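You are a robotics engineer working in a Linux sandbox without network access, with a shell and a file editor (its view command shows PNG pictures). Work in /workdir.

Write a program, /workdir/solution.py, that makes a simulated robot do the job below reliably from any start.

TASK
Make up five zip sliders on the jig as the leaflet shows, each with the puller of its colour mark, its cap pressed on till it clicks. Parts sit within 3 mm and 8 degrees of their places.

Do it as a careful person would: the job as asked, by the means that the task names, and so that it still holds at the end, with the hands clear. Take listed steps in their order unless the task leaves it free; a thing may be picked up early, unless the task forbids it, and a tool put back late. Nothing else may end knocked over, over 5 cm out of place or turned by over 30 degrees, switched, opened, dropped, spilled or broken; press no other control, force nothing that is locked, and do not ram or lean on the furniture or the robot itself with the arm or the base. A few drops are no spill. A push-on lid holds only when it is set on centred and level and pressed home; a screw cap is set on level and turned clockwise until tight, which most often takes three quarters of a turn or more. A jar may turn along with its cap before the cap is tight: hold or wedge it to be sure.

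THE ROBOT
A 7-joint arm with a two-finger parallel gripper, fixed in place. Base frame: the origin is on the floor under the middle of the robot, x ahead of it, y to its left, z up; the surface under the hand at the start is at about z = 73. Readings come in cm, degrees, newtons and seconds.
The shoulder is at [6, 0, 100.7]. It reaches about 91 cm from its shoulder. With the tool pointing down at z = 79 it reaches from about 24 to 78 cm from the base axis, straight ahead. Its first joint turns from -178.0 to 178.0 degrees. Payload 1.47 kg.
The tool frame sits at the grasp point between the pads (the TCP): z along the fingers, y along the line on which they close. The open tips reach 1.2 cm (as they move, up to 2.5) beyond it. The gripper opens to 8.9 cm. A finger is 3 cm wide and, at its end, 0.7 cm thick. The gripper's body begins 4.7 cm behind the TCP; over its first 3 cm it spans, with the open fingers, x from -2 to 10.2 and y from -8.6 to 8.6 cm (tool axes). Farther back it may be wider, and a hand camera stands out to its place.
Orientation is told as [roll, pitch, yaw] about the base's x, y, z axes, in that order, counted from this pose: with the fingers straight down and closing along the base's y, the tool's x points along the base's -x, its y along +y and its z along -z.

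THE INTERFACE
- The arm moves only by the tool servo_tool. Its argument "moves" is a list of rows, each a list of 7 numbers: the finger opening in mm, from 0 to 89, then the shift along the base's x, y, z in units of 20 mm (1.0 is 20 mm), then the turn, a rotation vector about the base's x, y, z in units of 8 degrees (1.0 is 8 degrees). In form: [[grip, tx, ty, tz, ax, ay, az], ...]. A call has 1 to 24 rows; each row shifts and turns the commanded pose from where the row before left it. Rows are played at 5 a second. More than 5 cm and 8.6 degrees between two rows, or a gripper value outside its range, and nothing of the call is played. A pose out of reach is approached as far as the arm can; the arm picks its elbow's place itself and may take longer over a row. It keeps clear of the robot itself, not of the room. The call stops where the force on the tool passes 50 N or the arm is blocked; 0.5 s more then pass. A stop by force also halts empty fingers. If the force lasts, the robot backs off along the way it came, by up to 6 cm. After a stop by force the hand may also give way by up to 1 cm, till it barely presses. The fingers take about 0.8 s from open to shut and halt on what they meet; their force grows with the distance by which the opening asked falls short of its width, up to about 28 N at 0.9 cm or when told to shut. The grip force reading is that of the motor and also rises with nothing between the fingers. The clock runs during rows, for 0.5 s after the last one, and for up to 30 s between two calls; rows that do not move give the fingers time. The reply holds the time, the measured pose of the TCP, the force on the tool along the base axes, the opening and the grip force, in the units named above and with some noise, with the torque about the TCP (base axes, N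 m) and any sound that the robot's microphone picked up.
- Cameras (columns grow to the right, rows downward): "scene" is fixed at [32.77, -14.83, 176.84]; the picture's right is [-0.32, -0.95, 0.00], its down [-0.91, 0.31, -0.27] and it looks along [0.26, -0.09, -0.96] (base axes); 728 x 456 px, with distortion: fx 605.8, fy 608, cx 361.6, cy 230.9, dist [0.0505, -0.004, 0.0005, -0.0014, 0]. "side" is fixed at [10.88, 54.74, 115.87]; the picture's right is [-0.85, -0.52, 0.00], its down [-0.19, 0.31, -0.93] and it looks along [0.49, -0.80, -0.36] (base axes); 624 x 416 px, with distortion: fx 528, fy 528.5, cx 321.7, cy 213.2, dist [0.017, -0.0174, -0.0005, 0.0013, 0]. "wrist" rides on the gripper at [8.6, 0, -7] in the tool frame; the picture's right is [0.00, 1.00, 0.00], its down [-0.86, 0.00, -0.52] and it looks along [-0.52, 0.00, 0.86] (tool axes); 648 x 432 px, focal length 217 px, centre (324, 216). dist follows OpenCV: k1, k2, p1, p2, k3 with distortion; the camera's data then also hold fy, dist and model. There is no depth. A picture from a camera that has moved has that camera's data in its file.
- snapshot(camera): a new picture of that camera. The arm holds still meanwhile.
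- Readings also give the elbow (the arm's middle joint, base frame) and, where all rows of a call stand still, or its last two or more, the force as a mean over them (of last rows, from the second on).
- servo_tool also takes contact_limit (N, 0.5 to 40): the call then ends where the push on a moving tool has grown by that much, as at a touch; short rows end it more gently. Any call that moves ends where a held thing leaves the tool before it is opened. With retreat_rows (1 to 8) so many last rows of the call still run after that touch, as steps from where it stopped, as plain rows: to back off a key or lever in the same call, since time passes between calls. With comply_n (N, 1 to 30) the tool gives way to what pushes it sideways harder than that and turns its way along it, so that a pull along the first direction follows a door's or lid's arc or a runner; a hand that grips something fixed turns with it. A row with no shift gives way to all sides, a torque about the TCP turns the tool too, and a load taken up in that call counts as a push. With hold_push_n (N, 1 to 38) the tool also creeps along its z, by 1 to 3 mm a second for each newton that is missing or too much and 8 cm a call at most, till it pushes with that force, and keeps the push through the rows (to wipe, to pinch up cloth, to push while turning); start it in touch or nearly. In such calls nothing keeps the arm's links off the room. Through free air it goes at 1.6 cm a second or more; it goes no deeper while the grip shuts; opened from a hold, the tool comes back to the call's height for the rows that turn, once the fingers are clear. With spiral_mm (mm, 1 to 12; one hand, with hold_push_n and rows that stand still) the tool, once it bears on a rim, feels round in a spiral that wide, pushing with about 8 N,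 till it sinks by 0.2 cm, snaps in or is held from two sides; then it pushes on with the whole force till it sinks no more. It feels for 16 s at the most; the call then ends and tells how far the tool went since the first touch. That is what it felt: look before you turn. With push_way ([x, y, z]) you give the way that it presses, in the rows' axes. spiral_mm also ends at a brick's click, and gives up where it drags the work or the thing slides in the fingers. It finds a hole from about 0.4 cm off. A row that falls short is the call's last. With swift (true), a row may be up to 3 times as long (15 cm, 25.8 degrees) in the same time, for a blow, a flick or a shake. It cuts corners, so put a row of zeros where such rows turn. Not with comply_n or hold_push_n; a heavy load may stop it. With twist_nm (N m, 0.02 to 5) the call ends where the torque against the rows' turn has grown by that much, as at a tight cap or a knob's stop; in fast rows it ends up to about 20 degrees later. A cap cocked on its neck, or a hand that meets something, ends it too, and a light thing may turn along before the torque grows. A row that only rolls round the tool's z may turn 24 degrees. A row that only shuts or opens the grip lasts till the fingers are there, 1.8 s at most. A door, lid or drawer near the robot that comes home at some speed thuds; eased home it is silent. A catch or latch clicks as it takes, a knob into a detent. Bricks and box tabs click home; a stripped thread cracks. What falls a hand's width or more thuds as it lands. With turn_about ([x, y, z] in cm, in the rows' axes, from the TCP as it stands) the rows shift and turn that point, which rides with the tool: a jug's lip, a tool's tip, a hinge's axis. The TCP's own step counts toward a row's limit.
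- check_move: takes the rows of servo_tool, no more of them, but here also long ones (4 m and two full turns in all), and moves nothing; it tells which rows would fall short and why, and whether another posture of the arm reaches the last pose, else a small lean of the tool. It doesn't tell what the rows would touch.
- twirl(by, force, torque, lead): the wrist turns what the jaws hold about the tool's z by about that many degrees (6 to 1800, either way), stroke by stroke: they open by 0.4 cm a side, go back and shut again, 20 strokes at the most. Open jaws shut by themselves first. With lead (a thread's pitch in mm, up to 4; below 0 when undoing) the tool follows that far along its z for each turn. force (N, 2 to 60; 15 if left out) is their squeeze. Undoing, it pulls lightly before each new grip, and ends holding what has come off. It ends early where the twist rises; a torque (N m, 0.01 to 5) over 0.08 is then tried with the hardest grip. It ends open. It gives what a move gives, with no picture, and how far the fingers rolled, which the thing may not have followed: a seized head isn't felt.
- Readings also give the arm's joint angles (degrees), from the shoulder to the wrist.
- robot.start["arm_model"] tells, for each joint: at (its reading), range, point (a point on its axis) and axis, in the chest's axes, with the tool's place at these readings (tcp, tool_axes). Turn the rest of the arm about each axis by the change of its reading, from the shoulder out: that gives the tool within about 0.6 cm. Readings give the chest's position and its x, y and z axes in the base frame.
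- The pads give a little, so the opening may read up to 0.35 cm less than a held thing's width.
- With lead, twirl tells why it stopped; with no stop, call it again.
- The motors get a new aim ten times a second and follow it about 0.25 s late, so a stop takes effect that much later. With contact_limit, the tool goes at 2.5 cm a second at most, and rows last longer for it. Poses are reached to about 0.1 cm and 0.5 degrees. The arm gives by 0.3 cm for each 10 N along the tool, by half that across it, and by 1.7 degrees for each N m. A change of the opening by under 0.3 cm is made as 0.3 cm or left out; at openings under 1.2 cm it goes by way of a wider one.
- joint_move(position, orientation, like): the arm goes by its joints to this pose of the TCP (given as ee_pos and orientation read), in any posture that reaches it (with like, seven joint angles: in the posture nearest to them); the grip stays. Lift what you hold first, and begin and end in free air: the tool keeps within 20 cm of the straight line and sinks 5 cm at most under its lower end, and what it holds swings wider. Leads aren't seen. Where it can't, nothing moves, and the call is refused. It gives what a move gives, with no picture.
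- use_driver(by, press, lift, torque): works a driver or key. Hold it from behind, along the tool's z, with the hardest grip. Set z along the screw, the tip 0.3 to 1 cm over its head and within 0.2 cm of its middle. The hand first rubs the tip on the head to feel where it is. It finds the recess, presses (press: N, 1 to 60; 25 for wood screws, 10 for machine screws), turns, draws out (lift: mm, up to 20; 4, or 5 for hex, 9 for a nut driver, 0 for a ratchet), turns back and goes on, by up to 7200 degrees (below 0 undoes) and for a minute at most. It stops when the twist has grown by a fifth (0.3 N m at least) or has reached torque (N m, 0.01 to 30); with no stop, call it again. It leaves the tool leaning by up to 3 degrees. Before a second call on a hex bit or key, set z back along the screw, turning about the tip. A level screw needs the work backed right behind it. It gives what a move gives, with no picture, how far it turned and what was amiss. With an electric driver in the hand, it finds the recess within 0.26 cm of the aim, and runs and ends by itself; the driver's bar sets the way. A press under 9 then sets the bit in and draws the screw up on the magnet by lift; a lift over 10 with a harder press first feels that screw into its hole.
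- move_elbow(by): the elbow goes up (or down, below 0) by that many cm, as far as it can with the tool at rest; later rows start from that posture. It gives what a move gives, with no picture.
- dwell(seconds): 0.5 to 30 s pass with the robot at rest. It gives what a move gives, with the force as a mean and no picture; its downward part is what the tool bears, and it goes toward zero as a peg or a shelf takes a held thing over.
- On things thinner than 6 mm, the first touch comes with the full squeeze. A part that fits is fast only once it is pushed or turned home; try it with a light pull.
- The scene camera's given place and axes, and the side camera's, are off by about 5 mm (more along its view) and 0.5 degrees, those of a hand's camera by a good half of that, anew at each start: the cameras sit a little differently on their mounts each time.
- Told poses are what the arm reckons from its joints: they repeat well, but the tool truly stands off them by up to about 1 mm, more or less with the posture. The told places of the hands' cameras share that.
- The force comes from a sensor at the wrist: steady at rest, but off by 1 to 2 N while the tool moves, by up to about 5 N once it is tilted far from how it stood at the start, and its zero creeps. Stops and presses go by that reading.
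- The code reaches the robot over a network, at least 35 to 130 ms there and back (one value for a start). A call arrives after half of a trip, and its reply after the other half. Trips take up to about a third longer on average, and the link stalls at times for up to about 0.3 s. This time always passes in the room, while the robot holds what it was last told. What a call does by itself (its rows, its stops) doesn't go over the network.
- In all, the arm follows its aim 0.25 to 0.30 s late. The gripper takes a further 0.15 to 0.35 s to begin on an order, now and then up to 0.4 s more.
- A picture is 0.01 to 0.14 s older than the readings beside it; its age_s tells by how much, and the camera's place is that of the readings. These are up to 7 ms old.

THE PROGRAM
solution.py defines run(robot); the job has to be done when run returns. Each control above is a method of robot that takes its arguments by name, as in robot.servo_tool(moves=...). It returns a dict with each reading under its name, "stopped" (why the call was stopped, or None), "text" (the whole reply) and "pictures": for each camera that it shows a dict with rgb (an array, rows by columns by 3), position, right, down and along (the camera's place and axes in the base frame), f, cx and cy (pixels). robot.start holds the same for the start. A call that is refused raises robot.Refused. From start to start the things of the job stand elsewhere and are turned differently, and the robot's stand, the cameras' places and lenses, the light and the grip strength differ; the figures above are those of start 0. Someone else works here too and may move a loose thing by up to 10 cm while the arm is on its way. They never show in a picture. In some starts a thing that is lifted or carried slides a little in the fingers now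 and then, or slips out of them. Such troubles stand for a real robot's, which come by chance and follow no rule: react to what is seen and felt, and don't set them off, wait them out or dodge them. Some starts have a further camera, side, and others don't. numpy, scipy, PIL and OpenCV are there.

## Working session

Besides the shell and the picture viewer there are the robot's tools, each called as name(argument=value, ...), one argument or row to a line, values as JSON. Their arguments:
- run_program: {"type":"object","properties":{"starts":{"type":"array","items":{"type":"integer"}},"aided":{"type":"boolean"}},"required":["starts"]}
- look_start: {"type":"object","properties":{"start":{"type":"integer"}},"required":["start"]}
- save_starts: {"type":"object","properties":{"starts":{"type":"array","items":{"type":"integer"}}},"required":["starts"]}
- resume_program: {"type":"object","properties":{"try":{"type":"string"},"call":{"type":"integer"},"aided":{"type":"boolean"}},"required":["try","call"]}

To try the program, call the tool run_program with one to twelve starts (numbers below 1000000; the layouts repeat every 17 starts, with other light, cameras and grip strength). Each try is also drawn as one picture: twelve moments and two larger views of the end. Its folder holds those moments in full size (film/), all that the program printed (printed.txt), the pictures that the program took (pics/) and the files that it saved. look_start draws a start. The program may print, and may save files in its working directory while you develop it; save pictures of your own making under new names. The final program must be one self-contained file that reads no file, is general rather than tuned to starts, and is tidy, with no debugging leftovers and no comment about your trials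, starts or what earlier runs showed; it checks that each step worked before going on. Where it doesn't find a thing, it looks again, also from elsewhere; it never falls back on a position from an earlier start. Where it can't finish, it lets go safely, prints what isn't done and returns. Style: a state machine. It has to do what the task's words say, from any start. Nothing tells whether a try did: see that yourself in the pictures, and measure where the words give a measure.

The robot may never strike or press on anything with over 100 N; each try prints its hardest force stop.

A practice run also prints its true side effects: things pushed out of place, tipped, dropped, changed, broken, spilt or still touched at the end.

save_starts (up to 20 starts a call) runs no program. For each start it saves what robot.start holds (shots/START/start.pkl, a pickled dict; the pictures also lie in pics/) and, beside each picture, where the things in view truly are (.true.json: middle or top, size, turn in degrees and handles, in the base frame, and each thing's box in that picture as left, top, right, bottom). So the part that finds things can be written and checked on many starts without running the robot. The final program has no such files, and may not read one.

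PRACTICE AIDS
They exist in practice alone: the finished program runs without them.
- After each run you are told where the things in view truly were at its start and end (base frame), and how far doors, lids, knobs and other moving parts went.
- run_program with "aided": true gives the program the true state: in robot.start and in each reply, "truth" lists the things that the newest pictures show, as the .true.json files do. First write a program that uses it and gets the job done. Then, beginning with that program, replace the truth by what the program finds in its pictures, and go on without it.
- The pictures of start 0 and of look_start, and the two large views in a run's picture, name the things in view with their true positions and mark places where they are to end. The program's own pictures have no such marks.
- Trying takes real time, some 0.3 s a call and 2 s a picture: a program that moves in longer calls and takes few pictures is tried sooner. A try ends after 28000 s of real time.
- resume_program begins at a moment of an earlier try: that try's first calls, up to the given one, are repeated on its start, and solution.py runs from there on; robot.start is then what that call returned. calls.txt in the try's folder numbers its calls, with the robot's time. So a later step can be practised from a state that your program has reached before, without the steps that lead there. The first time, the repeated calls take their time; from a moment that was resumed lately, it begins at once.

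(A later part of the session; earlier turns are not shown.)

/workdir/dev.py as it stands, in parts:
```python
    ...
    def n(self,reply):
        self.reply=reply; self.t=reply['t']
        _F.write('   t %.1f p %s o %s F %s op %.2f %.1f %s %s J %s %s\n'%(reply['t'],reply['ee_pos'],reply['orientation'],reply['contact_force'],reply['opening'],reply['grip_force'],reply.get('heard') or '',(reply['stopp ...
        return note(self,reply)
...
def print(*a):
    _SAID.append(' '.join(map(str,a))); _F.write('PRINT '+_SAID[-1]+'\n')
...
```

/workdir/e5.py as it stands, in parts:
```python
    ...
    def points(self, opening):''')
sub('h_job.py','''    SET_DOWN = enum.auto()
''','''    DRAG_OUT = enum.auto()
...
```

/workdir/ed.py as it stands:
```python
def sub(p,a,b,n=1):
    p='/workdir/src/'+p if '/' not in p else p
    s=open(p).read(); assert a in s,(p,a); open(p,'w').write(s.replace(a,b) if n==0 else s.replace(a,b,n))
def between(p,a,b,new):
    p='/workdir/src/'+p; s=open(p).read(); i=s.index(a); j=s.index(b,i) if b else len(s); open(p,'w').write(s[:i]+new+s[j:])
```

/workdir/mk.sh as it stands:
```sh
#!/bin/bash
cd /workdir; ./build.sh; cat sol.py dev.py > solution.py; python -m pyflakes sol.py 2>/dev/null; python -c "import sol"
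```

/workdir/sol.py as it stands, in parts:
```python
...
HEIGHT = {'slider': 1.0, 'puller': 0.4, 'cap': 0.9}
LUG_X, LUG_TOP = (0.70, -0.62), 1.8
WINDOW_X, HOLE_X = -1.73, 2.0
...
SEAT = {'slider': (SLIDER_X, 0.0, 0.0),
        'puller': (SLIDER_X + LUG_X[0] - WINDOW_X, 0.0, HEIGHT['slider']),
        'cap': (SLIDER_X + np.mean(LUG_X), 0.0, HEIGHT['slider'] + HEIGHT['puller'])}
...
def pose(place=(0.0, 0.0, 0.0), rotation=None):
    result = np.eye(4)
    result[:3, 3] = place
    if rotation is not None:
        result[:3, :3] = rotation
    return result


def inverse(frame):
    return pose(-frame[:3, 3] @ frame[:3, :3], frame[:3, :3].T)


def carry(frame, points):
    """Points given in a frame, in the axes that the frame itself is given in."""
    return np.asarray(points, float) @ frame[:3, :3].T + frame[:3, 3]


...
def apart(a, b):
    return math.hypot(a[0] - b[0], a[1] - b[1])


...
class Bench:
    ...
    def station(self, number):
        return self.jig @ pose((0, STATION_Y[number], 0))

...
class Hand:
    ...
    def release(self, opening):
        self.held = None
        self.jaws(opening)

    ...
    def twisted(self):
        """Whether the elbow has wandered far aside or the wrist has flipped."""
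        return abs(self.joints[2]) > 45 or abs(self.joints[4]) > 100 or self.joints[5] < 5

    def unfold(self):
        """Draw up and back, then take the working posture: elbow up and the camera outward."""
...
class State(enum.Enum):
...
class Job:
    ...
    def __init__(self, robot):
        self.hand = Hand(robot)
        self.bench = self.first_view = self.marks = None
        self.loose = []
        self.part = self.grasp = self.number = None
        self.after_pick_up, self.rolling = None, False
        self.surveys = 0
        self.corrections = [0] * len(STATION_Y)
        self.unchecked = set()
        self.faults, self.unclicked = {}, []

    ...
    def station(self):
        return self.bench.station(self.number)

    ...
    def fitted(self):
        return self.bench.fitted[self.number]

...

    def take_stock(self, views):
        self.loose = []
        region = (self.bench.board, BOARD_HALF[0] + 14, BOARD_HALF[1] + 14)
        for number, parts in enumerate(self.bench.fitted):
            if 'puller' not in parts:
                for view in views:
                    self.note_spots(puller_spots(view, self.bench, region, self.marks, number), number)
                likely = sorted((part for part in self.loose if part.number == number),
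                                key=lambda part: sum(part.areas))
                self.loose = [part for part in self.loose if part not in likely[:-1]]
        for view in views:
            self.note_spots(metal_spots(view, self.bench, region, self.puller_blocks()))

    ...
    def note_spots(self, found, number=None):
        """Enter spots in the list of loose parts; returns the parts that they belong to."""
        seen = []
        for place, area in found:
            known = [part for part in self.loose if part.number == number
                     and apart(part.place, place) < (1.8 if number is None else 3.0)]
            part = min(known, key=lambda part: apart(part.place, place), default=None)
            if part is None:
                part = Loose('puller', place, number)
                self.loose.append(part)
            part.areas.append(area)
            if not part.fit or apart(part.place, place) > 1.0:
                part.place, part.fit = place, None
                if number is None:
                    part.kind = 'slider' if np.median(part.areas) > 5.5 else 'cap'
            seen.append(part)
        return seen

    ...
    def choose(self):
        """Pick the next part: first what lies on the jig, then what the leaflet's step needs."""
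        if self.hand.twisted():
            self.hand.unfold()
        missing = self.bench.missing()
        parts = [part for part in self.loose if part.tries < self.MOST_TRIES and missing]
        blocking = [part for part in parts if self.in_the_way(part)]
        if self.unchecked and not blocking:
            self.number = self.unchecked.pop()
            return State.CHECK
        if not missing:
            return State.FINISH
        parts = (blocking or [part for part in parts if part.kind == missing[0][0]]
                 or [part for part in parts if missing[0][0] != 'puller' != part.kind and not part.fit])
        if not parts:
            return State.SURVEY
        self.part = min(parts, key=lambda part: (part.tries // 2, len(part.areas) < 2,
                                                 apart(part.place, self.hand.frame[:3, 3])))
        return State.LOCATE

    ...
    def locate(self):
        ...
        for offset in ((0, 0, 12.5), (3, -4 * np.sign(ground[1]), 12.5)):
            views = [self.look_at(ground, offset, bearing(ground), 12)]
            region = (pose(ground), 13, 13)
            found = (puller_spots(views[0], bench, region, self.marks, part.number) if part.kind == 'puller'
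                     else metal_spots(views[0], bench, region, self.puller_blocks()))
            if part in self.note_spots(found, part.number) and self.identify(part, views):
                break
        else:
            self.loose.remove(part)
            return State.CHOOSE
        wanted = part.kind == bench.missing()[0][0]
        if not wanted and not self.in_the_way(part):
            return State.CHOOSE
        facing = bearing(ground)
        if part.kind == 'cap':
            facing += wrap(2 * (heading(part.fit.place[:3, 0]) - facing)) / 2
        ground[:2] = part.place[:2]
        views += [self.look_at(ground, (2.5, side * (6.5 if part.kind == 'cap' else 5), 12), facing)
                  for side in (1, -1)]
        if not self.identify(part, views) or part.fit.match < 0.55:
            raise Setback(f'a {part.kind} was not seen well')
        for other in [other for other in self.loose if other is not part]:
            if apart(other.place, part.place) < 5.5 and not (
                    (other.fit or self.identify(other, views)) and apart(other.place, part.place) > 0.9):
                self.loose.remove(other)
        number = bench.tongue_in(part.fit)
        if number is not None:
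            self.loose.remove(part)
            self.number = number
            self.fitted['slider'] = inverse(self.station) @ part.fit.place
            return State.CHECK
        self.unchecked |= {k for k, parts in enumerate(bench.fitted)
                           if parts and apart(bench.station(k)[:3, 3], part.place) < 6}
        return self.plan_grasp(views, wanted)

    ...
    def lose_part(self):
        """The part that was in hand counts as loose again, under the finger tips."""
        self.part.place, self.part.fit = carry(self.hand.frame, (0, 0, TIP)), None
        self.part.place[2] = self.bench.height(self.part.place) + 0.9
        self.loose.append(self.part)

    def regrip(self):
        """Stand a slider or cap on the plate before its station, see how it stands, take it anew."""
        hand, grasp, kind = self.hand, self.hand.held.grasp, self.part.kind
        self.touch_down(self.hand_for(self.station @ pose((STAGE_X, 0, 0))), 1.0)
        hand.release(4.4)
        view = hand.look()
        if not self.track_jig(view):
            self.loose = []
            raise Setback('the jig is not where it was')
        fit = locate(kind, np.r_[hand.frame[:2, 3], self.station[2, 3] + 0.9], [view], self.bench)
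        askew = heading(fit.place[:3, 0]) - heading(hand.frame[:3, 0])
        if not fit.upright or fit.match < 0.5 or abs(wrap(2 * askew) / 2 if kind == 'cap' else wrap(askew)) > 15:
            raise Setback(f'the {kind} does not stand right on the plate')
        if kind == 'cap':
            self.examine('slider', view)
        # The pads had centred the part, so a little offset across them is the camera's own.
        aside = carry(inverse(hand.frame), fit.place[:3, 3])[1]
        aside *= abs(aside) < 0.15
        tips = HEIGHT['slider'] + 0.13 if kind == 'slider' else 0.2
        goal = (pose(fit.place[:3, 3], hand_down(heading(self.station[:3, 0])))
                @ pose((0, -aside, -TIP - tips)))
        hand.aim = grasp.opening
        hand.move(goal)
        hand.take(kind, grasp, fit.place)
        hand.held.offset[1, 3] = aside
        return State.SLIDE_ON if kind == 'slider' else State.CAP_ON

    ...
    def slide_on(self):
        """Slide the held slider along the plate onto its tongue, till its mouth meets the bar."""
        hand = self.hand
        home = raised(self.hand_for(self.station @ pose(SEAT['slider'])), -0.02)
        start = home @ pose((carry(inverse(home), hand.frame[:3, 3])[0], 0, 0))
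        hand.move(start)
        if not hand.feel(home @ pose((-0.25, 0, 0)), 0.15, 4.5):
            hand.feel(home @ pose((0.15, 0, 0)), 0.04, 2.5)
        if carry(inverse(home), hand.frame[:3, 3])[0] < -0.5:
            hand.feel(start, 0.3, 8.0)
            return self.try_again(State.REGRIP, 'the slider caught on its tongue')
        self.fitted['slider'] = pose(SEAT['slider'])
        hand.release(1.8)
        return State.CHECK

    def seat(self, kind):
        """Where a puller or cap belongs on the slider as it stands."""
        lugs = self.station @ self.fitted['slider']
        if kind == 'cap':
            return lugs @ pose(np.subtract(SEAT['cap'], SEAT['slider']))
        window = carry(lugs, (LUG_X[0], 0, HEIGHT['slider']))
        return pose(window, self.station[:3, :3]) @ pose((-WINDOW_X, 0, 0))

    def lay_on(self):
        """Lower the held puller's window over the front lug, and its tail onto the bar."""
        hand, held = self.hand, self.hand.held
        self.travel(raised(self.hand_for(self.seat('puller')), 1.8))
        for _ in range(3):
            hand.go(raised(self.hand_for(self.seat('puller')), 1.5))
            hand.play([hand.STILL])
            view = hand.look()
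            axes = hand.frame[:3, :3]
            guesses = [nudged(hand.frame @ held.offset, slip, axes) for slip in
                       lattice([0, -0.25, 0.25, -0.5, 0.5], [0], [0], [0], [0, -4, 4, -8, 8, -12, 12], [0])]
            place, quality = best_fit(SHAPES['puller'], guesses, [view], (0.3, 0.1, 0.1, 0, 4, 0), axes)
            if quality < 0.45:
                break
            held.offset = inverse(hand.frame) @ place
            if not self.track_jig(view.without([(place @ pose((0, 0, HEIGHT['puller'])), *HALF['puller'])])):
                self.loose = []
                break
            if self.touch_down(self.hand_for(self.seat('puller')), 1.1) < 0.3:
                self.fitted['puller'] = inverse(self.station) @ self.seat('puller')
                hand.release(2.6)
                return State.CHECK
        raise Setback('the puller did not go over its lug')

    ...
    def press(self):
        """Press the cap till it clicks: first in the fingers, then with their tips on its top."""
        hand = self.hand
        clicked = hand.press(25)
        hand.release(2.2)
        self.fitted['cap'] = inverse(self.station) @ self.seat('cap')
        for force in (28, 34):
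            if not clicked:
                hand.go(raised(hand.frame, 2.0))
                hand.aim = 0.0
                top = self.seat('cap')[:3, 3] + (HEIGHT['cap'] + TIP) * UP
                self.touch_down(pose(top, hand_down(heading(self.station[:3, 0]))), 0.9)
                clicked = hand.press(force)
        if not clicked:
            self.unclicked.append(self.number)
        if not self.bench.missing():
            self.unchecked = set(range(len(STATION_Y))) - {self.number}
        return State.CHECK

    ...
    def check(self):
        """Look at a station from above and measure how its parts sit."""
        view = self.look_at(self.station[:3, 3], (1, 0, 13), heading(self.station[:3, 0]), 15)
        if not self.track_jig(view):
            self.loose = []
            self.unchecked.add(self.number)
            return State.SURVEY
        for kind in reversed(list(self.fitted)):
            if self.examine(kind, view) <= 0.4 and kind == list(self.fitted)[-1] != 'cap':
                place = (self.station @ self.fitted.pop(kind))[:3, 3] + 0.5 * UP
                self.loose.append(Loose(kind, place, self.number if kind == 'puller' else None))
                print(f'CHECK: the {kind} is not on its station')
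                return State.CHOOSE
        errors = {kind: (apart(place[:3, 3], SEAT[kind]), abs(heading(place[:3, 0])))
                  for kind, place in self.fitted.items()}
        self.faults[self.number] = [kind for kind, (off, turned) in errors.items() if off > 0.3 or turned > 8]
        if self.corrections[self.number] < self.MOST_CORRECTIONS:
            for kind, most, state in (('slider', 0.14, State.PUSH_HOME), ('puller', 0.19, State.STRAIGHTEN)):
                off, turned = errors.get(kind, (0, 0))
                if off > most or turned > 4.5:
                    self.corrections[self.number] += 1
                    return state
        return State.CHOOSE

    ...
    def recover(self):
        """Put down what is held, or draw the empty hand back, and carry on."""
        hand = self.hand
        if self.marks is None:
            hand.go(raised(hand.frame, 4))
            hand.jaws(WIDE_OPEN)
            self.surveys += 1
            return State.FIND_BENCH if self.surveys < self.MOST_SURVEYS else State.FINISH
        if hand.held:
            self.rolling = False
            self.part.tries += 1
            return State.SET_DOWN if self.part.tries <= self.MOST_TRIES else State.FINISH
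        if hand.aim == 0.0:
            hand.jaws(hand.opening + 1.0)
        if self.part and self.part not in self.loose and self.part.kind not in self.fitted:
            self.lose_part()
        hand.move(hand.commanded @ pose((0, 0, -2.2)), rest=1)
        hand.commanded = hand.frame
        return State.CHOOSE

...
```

```bash
cd /workdir; for s in 22 25 32 38 39 34; do grep -A12 "^DRAG_OUT" runs/020_start$s/log.txt | grep -v "SETBACK\|PRINT" | awk '/^DRAG_OUT/{d=$0; n=0} /touch_down/{if(n==0){print d; print; getline; print; n=1}}' | cut -c1-200; done | head -40;  cat runs/01[789]*/log.txt runs/020*/log.txt | grep -v "^   " | grep -B1 -A6 "^STRAIGHTEN" | grep "SIT" | sed "s/'slider': ([^)]*), //" | cut -c1-100; cat runs/01[789]*/log.txt runs/020*/log.txt | grep -v "^   " | grep -B1 -A6 "^PUSH_HOME" | grep "SIT"| cut -c1-60
```

```text
DRAG_OUT t=863 n=0 part=('cap', [59.42, -20.9, 75.25], 3)
  touch_down -0.11
   t 903.4 p [54.65, -20.48, 77.83] o [0.1, 0.1, 158.4] F [0.0, -0.5, 0.7] op 0.00 22.7   J [-10, 27, -14, 115, 10, 39, -8] 
DRAG_OUT t=1012 n=0 part=('cap', [59.63, -15.16, 75.25], 4)
  touch_down -0.11
   t 1050.6 p [54.82, -14.89, 77.9] o [0.0, -0.1, 164.3] F [0.0, -0.1, 0.8] op 0.00 20.9   J [3, 26, -21, 119, 14, 38, -11] 
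DRAG_OUT t=1061 n=0 part=('cap', [58.33, -15.27, 75.25], 1)
  touch_down -0.12
   t 1100.0 p [55.66, -14.77, 78.06] o [0.1, 0.1, 163.9] F [1.2, -0.2, 3.0] op 0.00 21.4   J [4, 27, -21, 117, 15, 39, -11] 
DRAG_OUT t=1076 n=0 part=('cap', [59.19, -4.05, 75.21], 4)
  touch_down -0.09
   t 1117.9 p [54.56, -5.16, 77.86] o [-0.1, 0.0, 175.5] F [-0.3, 0.3, 0.1] op 0.00 17.7   J [8, 21, -14, 124, 9, 35, -8] 
DRAG_OUT t=1050 n=0 part=('cap', [63.61, 5.8, 75.18], 3)
  touch_down -0.09
   t 1090.6 p [60.69, 5.86, 78.0] o [-0.1, 0.1, -173.9] F [1.0, 0.2, 3.7] op 0.00 21.9   J [5, 30, 1, 109, 0, 41, 0] 
DRAG_OUT t=1159 n=0 part=('cap', [63.43, -11.18, 75.18], 6)
  touch_down -0.10
   t 1198.4 p [60.61, -10.6, 78.01] o [-0.1, 0.2, 169.3] F [1.5, 0.4, 3.9] op 0.00 22.0   J [-5, 31, -6, 108, 5, 41, -4] 
DRAG_OUT t=964 n=2 part=('cap', [59.06, -3.97, 75.26], 2)
  touch_down -0.10
   t 1005.9 p [55.75, -3.28, 78.09] o [0.1, 0.1, 175.7] F [1.3, -0.7, 3.1] op 0.00 15.2   J [9, 22, -13, 122, 8, 36, -5] 
DRAG_OUT t=1070 n=2 part=('cap', [59.21, -9.87, 75.26], 5)
  touch_down -0.07
   t 1109.9 p [54.53, -8.47, 77.96] o [0.3, -0.1, 169.5] F [0.4, -0.5, 0.3] op 0.00 15.7   J [9, 22, -19, 123, 12, 36, -8] 
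DRAG_OUT t=722 n=0 part=('cap', [58.96, -15.08, 75.14], 2)
  touch_down -0.08
   t 760.7 p [55.49, -14.98, 77.97] o [0.0, 0.3, 164.3] F [1.4, -0.5, 3.6] op 0.00 22.3   J [-8, 25, -9, 118, 6, 37, -5] 
DRAG_OUT t=857 n=0 part=('cap', [58.83, -3.79, 75.14], 5)
  touch_down -0.06
   t 897.9 p [54.71, -6.04, 78.02] o [0.0, 0.0, -154.1] F [-0.6, 0.1, 4.4] op 0.00 21.9   J [-7, 21, 0, 124, 0, 35, -33] 
DRAG_OUT t=1376 n=0 part=('cap', [58.37, -19.63, 75.18], 3)
  touch_down -0.08
   t 1415.4 p [54.57, -18.96, 78.04] o [0.2, 0.1, 159.3] F [1.6, -0.6, 2.4] op 0.00 18.1   J [0, 28, -23, 116, 16, 39, -12] 
  SIT 2 {'puller': (-0.13, -0.2, 0.7), 'cap': (0.02, -0.06, -1.5)}
  SIT 0 {'puller': (-0.13, 0.15, 0.3), 'cap': (0.04, 0.01, 0.2)}
  SIT 3 {'puller': (-0.2, -0.1, 0.3)}
  SIT 3 {'puller': (-0.05, -0.01, 0.3)}
  SIT 2 {'puller': (-0.19, 0.04, 0.8), 'cap': (0.01, -0.04, 0.4)}
  SIT 2 {'puller': (-0.03, 0.07, 6.5), 'cap': (0.03, -0.05, 1.4)}
  SIT 4 {'puller': (-0.09, 0.21, 1.2)}
  SIT 4 {'puller': (-0.0, -0.02, 0.0)}
  SIT 0 {'slider': (-0.24, -0.01, -0.6), 'puller': (-0.07, 0
  SIT 0 {'slider': (-0.06, -0.01, -0.6), 'puller': (-0.04, 0
  SIT 4 {'slider': (-0.25, -0.02, 1.4), 'puller': (-0.11, -0
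  SIT 4 {'slider': (-0.07, -0.04, 0.2), 'puller': (-0.12, -0
  SIT 3 {'slider': (-0.18, -0.05, -0.5), 'puller': (-0.05, -
  SIT 3 {'slider': (-0.05, -0.04, 0.3), 'puller': (-0.04, -0
  SIT 3 {'slider': (-0.15, -0.02, 0.2), 'puller': (-0.04, -0
  SIT 3 {'slider': (-0.03, -0.04, 0.2), 'puller': (-0.06, -0
  SIT 4 {'slider': (-0.14, -0.06, 0.7), 'puller': (-0.07, 0.
  SIT 4 {'slider': (-0.05, -0.05, -0.5), 'puller': (-0.07, 0
  SIT 4 {'slider': (-0.15, -0.04, 0.0)}
  SIT 4 {'slider': (-0.05, -0.04, -0.1)}
  SIT 4 {'slider': (-0.13, 0.05, -0.3)}
  SIT 4 {'slider': (-0.07, 0.04, -0.2)}
```

```bash
cd /workdir; grep -v "^   " runs/020_start34/log.txt | grep -v "^CHOOSE" | grep -B22 -m1 "SETBACK the fingers did not shut on the cap" | cut -c1-180;  grep -v "^   " runs/020_start34/log.txt | grep -v "^CHOOSE" | grep -A14 -m1 "SETBACK the fingers did not shut on the cap" | cut -c1-180
```

```text
  SIT 1 {'slider': (-0.03, -0.06, -0.0), 'puller': (-0.08, -0.0, -0.6)}
CHECK t=1073 n=2 part=('puller', [58.86, 6.1, 74.13], 7)
  track_jig (True, [59.29, -22.46, 74.73], 0.12, (0.62))
  examine puller 0.73 [ 2.08 -0.05]
  examine slider 0.85 [-0.3  -0.01]
  SIT 2 {'slider': (-0.05, -0.01, -0.1), 'puller': (-0.1, -0.05, 0.7)}
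LOCATE t=1075 n=2 part=('cap', [49.88, -6.84, 74.38], 1)
  identify (True, 'cap', [49.89, -6.87, 74.38], ((0.96), (4.4)))
  identify (True, 'cap', [49.91, -6.86, 74.38], ((0.85), (4.0)))
  PLAN cap flat True tilt 0 match 0.85 -> REGRIP roll False width 1.0 open 2.2 facing 7 lean 0 at [49.91 -6.86 76.59]
PICK_UP t=1080 n=0 part=('cap', [49.91, -6.86, 74.38], 2)
  take cap offset [-0.02 -0.    2.7 ]
REGRIP t=1088 n=0 part=('cap', [49.91, -6.86, 74.38], 2)
  DROPPED cap 0.2 -2.9
  SETBACK the cap slipped out of the fingers
PRINT REGRIP: the cap slipped out of the fingers
RECOVER t=1095 n=0 part=('cap', [49.91, -6.86, 74.38], 2)
LOCATE t=1098 n=0 part=('cap', [59.55, -25.35, 75.63], 2)
  identify (True, 'cap', [59.56, -25.35, 75.18], ((0.83), (3.6)))
  identify (True, 'cap', [59.77, -25.36, 75.74], ((0.91), (2.4)))
  PLAN cap flat False tilt 27 match 0.91 -> SET_DOWN roll False width 2.4 open 4.0 facing 76 lean 28 at [ 59.15 -24.9   78.26]
PICK_UP t=1105 n=0 part=('cap', [59.77, -25.36, 75.74], 3)
  SETBACK the fingers did not shut on the cap
  SETBACK the fingers did not shut on the cap
PRINT PICK_UP: the fingers did not shut on the cap
RECOVER t=1123 n=0 part=('cap', [59.77, -25.36, 75.74], 3)
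LOCATE t=1125 n=0 part=('cap', [54.27, -20.4, 75.63], 0)
LOCATE t=1132 n=0 part=('cap', [54.09, -14.35, 75.63], 0)
LOCATE t=1135 n=0 part=('cap', [59.77, -25.36, 75.74], 3)
  identify (True, 'cap', [60.18, -25.97, 75.18], ((0.92), (3.1)))
  identify (True, 'cap', [60.26, -26.0, 75.29], ((0.83), (2.2)))
DRAG_OUT t=1143 n=0 part=('cap', [60.26, -26.0, 75.29], 4)
  SETBACK there is no room to take a cap
PRINT DRAG_OUT: there is no room to take a cap
RECOVER t=1143 n=0 part=('cap', [60.26, -26.0, 75.29], 5)
LOCATE t=1173 n=0 part=('cap', [54.29, -20.47, 75.63], 0)
LOCATE t=1177 n=0 part=('cap', [54.08, -14.46, 75.63], 0)
LOCATE t=1180 n=0 part=('cap', [60.26, -26.0, 75.29], 5)
```

```bash
cd /workdir; for f in $(grep -l "^STRAIGHTEN" runs/01[789]*/log.txt runs/020*/log.txt); do echo $f; grep -v "^   " $f | grep -A7 "^STRAIGHTEN" | grep "SIT\|^STRAIGHTEN" | cut -c1-130; done; f=$(grep -l "0.07, 6.5" runs/0*/log.txt); grep -A28 -m1 "^STRAIGHTEN" $f | cut -c1-120
```

```text
runs/017_start16/log.txt
STRAIGHTEN t=811 n=2 part=('cap', [71.82, -11.92, 74.4], 1)
  SIT 2 {'slider': (-0.06, -0.08, 0.7), 'puller': (-0.01, -0.08, -0.2), 'cap': (0.02, -0.07, -0.8)}
runs/018_start8/log.txt
STRAIGHTEN t=592 n=0 part=('cap', [69.72, -9.61, 74.42], 1)
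  SIT 0 {'slider': (-0.05, 0.01, -1.4), 'puller': (-0.01, -0.05, 0.0), 'cap': (0.02, -0.0, 0.4)}
runs/019_start17/log.txt
STRAIGHTEN t=456 n=3 part=('puller', [62.5, -27.21, 75.9], 2)
  SIT 3 {'slider': (-0.18, -0.05, -0.5), 'puller': (-0.05, -0.01, 0.3)}
STRAIGHTEN t=1430 n=2 part=('cap', [41.37, -25.48, 73.45], 3)
  SIT 2 {'slider': (-0.05, -0.08, -0.2), 'puller': (-0.03, -0.02, 0.2), 'cap': (0.01, -0.08, -0.7)}
runs/019_start24/log.txt
STRAIGHTEN t=1246 n=2 part=('cap', [58.95, -2.06, 74.39], 6)
  SIT 2 {'slider': (-0.09, -0.06, 1.6), 'puller': (-0.17, -0.06, 0.0), 'cap': (-0.02, -0.06, 1.9)}
runs/020_start22/log.txt
STRAIGHTEN t=815 n=4 part=('puller', [61.16, 8.05, 74.2], 8)
  SIT 4 {'slider': (-0.09, 0.07, 0.5), 'puller': (-0.0, -0.02, 0.0)}
STRAIGHTEN t=1246 n=2 part=('cap', [58.95, -2.06, 74.39], 6)
   t 1247.4 p [53.84, -22.57, 80.59] o [0.1, 15.1, -179.7] F [0.0, -0.2, 0.6] op 2.95 0.0   J [-16, 19, -10, 127, 25, 23
   t 1248.8 p [62.12, -22.59, 80.6] o [0.1, -0.2, 180.0] F [-0.2, -0.2, 0.4] op 2.95 0.1   J [-10, 37, -15, 93, 12, 51, 
   t 1249.8 p [62.08, -22.6, 79.14] o [0.1, -0.1, 180.0] F [-0.4, -0.3, 0.6] op 2.95 0.2   J [-10, 39, -15, 94, 12, 49, 
   t 1253.0 p [62.1, -22.63, 78.18] o [0.0, -0.1, 180.0] F [-0.2, -0.1, 0.9] op 2.95 0.3  stopped in row 13: the force o
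  touch_down -0.04
   t 1253.8 p [62.11, -22.63, 78.18] o [0.1, -0.1, 180.0] F [-0.1, -0.1, 0.7] op 2.95 0.1   J [-10, 40, -14, 94, 12, 48,
   t 1255.4 p [62.07, -22.57, 78.19] o [0.1, -0.1, 180.0] F [-0.3, 0.0, 0.6] op 1.60 27.9   J [-10, 40, -14, 94, 12, 48,
   t 1256.2 p [62.08, -22.56, 78.19] o [0.1, -0.1, 180.0] F [-0.1, 0.1, 0.6] op 1.60 27.6   J [-10, 40, -14, 94, 12, 48,
   t 1257.6 p [62.08, -22.56, 78.19] o [0.1, -0.1, 180.0] F [-0.2, 0.2, 0.6] op 2.59 0.0   J [-10, 40, -14, 94, 12, 48, 
CHECK t=1258 n=2 part=('cap', [58.95, -2.06, 74.39], 6)
   t 1258.6 p [62.08, -22.5, 80.82] o [0.1, -0.1, 180.0] F [-0.2, -0.1, 0.7] op 2.59 0.1   J [-10, 37, -15, 93, 11, 51, 
   t 1260.6 p [53.88, -22.58, 80.81] o [0.1, 14.7, -179.9] F [0.1, -0.1, 0.3] op 8.87 0.0   J [-16, 19, -9, 126, 23, 23,
   t 1261.6 p [53.81, -22.55, 78.69] o [-0.1, 14.9, -180.0] F [-0.1, -0.1, 0.4] op 8.87 0.1   J [-18, 21, -7, 127, 26, 2
   LOOK 181
  track_jig (True, [59.35, -22.53, 74.74], -0.0, (0.68))
  examine cap 0.78 [-0.23 -0.06]
  examine puller 0.81 [ 2.01 -0.06]
  examine slider 0.97 [-0.34 -0.06]
  SIT 2 {'slider': (-0.09, -0.06, 1.6), 'puller': (-0.17, -0.06, 0.0), 'cap': (-0.02, -0.06, 1.9)}
CHOOSE t=1262 n=2 part=('cap', [58.95, -2.06, 74.39], 6)
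LOCATE t=1262 n=2 part=('cap', [53.76, -14.71, 75.64], 0)
   t 1263.4 p [47.74, -12.85, 79.39] o [0.1, 6.1, 162.9] F [-0.3, -0.4, 0.7] op 8.87 0.0   J [3, 9, -19, 141, 7, 24, -5]
   LOOK 182
   t 1264.7 p [51.76, -9.92, 79.36] o [0.0, 6.0, 163.0] F [-0.3, -0.1, 0.5] op 8.87 0.1   J [6, 14, -17, 134, 8, 26, 0] 
   LOOK 183
CHOOSE t=1265 n=2 part=('cap', [53.76, -14.71, 75.64], 1)
LOCATE t=1265 n=2 part=('cap', [74.25, -12.09, 73.94], 0)
   t 1266.4 p [67.43, -10.86, 79.25] o [0.0, 11.9, 170.1] F [-0.3, -0.1, 0.8] op 8.87 0.1   J [0, 35, -11, 103, 12, 31, 
```

```bash
cd /workdir; cat > e7.py <<'EOF'
from ed import *
J='h_job.py'
sub(J,"('puller', 0.19, State.STRAIGHTEN)","('puller', 0.16, State.STRAIGHTEN)")
sub(J,'''        window = carry(lugs, (LUG_X[0], 0, HEIGHT['slider']))
        return pose(window, self.station[:3, :3]) @ pose((-WINDOW_X, 0, 0))
''','''        aside = carry(self.fitted['slider'], (LUG_X[0], 0, 0))[1]
        return self.station @ pose(np.add(SEAT['puller'], (0, aside, 0)))
''')
sub(J,'''        lugs = self.station @ self.fitted['slider']
        if kind == 'cap':
            return lugs @ pose(np.subtract(SEAT['cap'], SEAT['slider']))
''','''        if kind == 'cap':
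            return self.station @ self.fitted['slider'] @ pose(np.subtract(SEAT['cap'], SEAT['slider']))
''')
# places found empty
sub(J,'''        self.loose = []
        self.part = self.grasp''','''        self.loose, self.blanks = [], []
        self.part = self.grasp''')
sub(J,'''    def take_stock(self, views):
        self.loose = []
''','''    def take_stock(self, views):
        self.loose, self.blanks = [], []
''')
sub(J,'''        """Enter spots in the list of loose parts; returns the parts that they belong to."""''',
'''        """Enter spots as loose parts, unless already found to be nothing; returns their parts."""''')
sub(J,'''            if part is None:
                part = Loose''','''            if part is None:
                if any(apart(blank, place) < 1.0 for blank in self.blanks):
                    continue
                part = Loose''')
sub(J,'''        else:
            self.loose.remove(part)
            return State.CHOOSE
''','''        else:
            self.loose.remove(part)
            self.blanks.append(part.place)
            return State.CHOOSE
''')
sub(J,'''        self.loose.append(self.part)
''','''        self.loose.append(self.part)
        self.blanks = []

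    def enter_fitted(self, place):
        """The part that was being handled counts as fitted, at a pose in the base frame."""
        self.fitted[self.part.kind] = inverse(self.station) @ place
        self.part = None
''')
sub(J,"""            self.fitted['slider'] = inverse(self.station) @ part.fit.place
""","""            self.enter_fitted(part.fit.place)
""")
sub(J,"""        self.fitted['slider'] = pose(SEAT['slider'])
        hand.release(1.8)
""","""        hand.release(1.8)
        self.enter_fitted(self.station @ pose(SEAT['slider']))
""")
sub(J,"""                self.fitted['puller'] = inverse(self.station) @ self.seat('puller')
                hand.release(2.6)
""","""                hand.release(2.6)
                self.enter_fitted(self.seat('puller'))
""")
sub(J,"""        self.fitted['cap'] = inverse(self.station) @ self.seat('cap')
""","""        self.enter_fitted(self.seat('cap'))
""")
sub(J,"if self.part and self.part not in self.loose and self.part.kind not in self.fitted:","if self.part and self.part not in self.loose:")
sub(J,'''        if self.hand.twisted():
            self.hand.unfold()
''','''        self.part = None
        if self.hand.twisted():
            self.hand.unfold()
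''')
EOF
python e7.py; cat > build.sh <<'EOF'
#!/bin/bash
cd /workdir; python - <<'PY'
import glob
open('sol.py','w').write('\n\n\n'.join(open(f).read().strip('\n') for f in sorted(glob.glob('src/[a-z]_*.py')))+'\n')
PY
EOF
./mk.sh; awk 'length>110{print FILENAME":"FNR": "length}' src/*.py; awk '{l[int(length/5)*5]++} END{for(k in l) if(k+0>=95) print k, l[k]}' sol.py; python - <<'EOF'
import re,ast
s=open('/workdir/sol.py').read(); t=ast.parse(s)
names=[n.name for n in ast.walk(t) if isinstance(n,(ast.FunctionDef,ast.ClassDef))]+[x.id for n in t.body if isinstance(n,ast.Assign) for x in ast.walk(n.targets[0]) if isinstance(x,ast.Name)]
print([n for n in names if len(re.findall(r'\b'+n+r'\b',s))<2])
EOF
sed -n '/^class Job/,/def calibrate/p' sol.py | head -40
```

```text
src/h_job.py:398: 113
95 66
100 36
105 15
110 7
['find_bench', 'calibrate', 'survey', 'choose', 'pick_up', 'drag_out', 'set_down', 'regrip', 'slide_on', 'lay_on', 'cap_on', 'check', 'push_home', 'straighten', 'recover']
class Job:
    """A state machine: each state is a method of the same name that returns the next state."""

    MOST_STEPS, MOST_SURVEYS, MOST_TRIES, MOST_CORRECTIONS = 500, 8, 10, 5

    def __init__(self, robot):
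        self.hand = Hand(robot)
        self.bench = self.first_view = self.marks = None
        self.loose, self.blanks = [], []
        self.part = self.grasp = self.number = None
        self.after_pick_up, self.rolling = None, False
        self.surveys = 0
        self.corrections = [0] * len(STATION_Y)
        self.unchecked = set()
        self.faults, self.unclicked = {}, []

    def run(self):
        state = State.FIND_BENCH
        for _ in range(self.MOST_STEPS):
            try:
                state = getattr(self, state.name.lower())()
            except (Setback, self.hand.robot.Refused) as setback:
                print(f'{state.name}: {setback}')
                state = State.FINISH if state is State.RECOVER else State.RECOVER
            if state is State.FINISH:
                break
        self.finish()

    # -------- moving and looking

    @property
    def station(self):
        return self.bench.station(self.number)

    @property
    def fitted(self):
        return self.bench.fitted[self.number]

    def obstacles(self, but=None):
        return [part.block() for part in self.loose if part is not but]
```

```bash
cd /workdir && cat build.sh && wc -l src/*.py && awk 'length>110 {print FILENAME": "FNR": "length}' src/*.py
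```

```text
#!/bin/bash
cd /workdir; python - <<'PY'
import glob
open('sol.py','w').write('\n\n\n'.join(open(f).read().strip('\n') for f in sorted(glob.glob('src/[a-z]_*.py')))+'\n')
PY
  126 src/a_head.py
  128 src/b_shapes.py
  195 src/c_view.py
   86 src/d_find.py
  276 src/e_bench.py
  298 src/f_plan.py
  141 src/g_hand.py
  600 src/h_job.py
 1850 total
src/h_job.py: 398: 113
```

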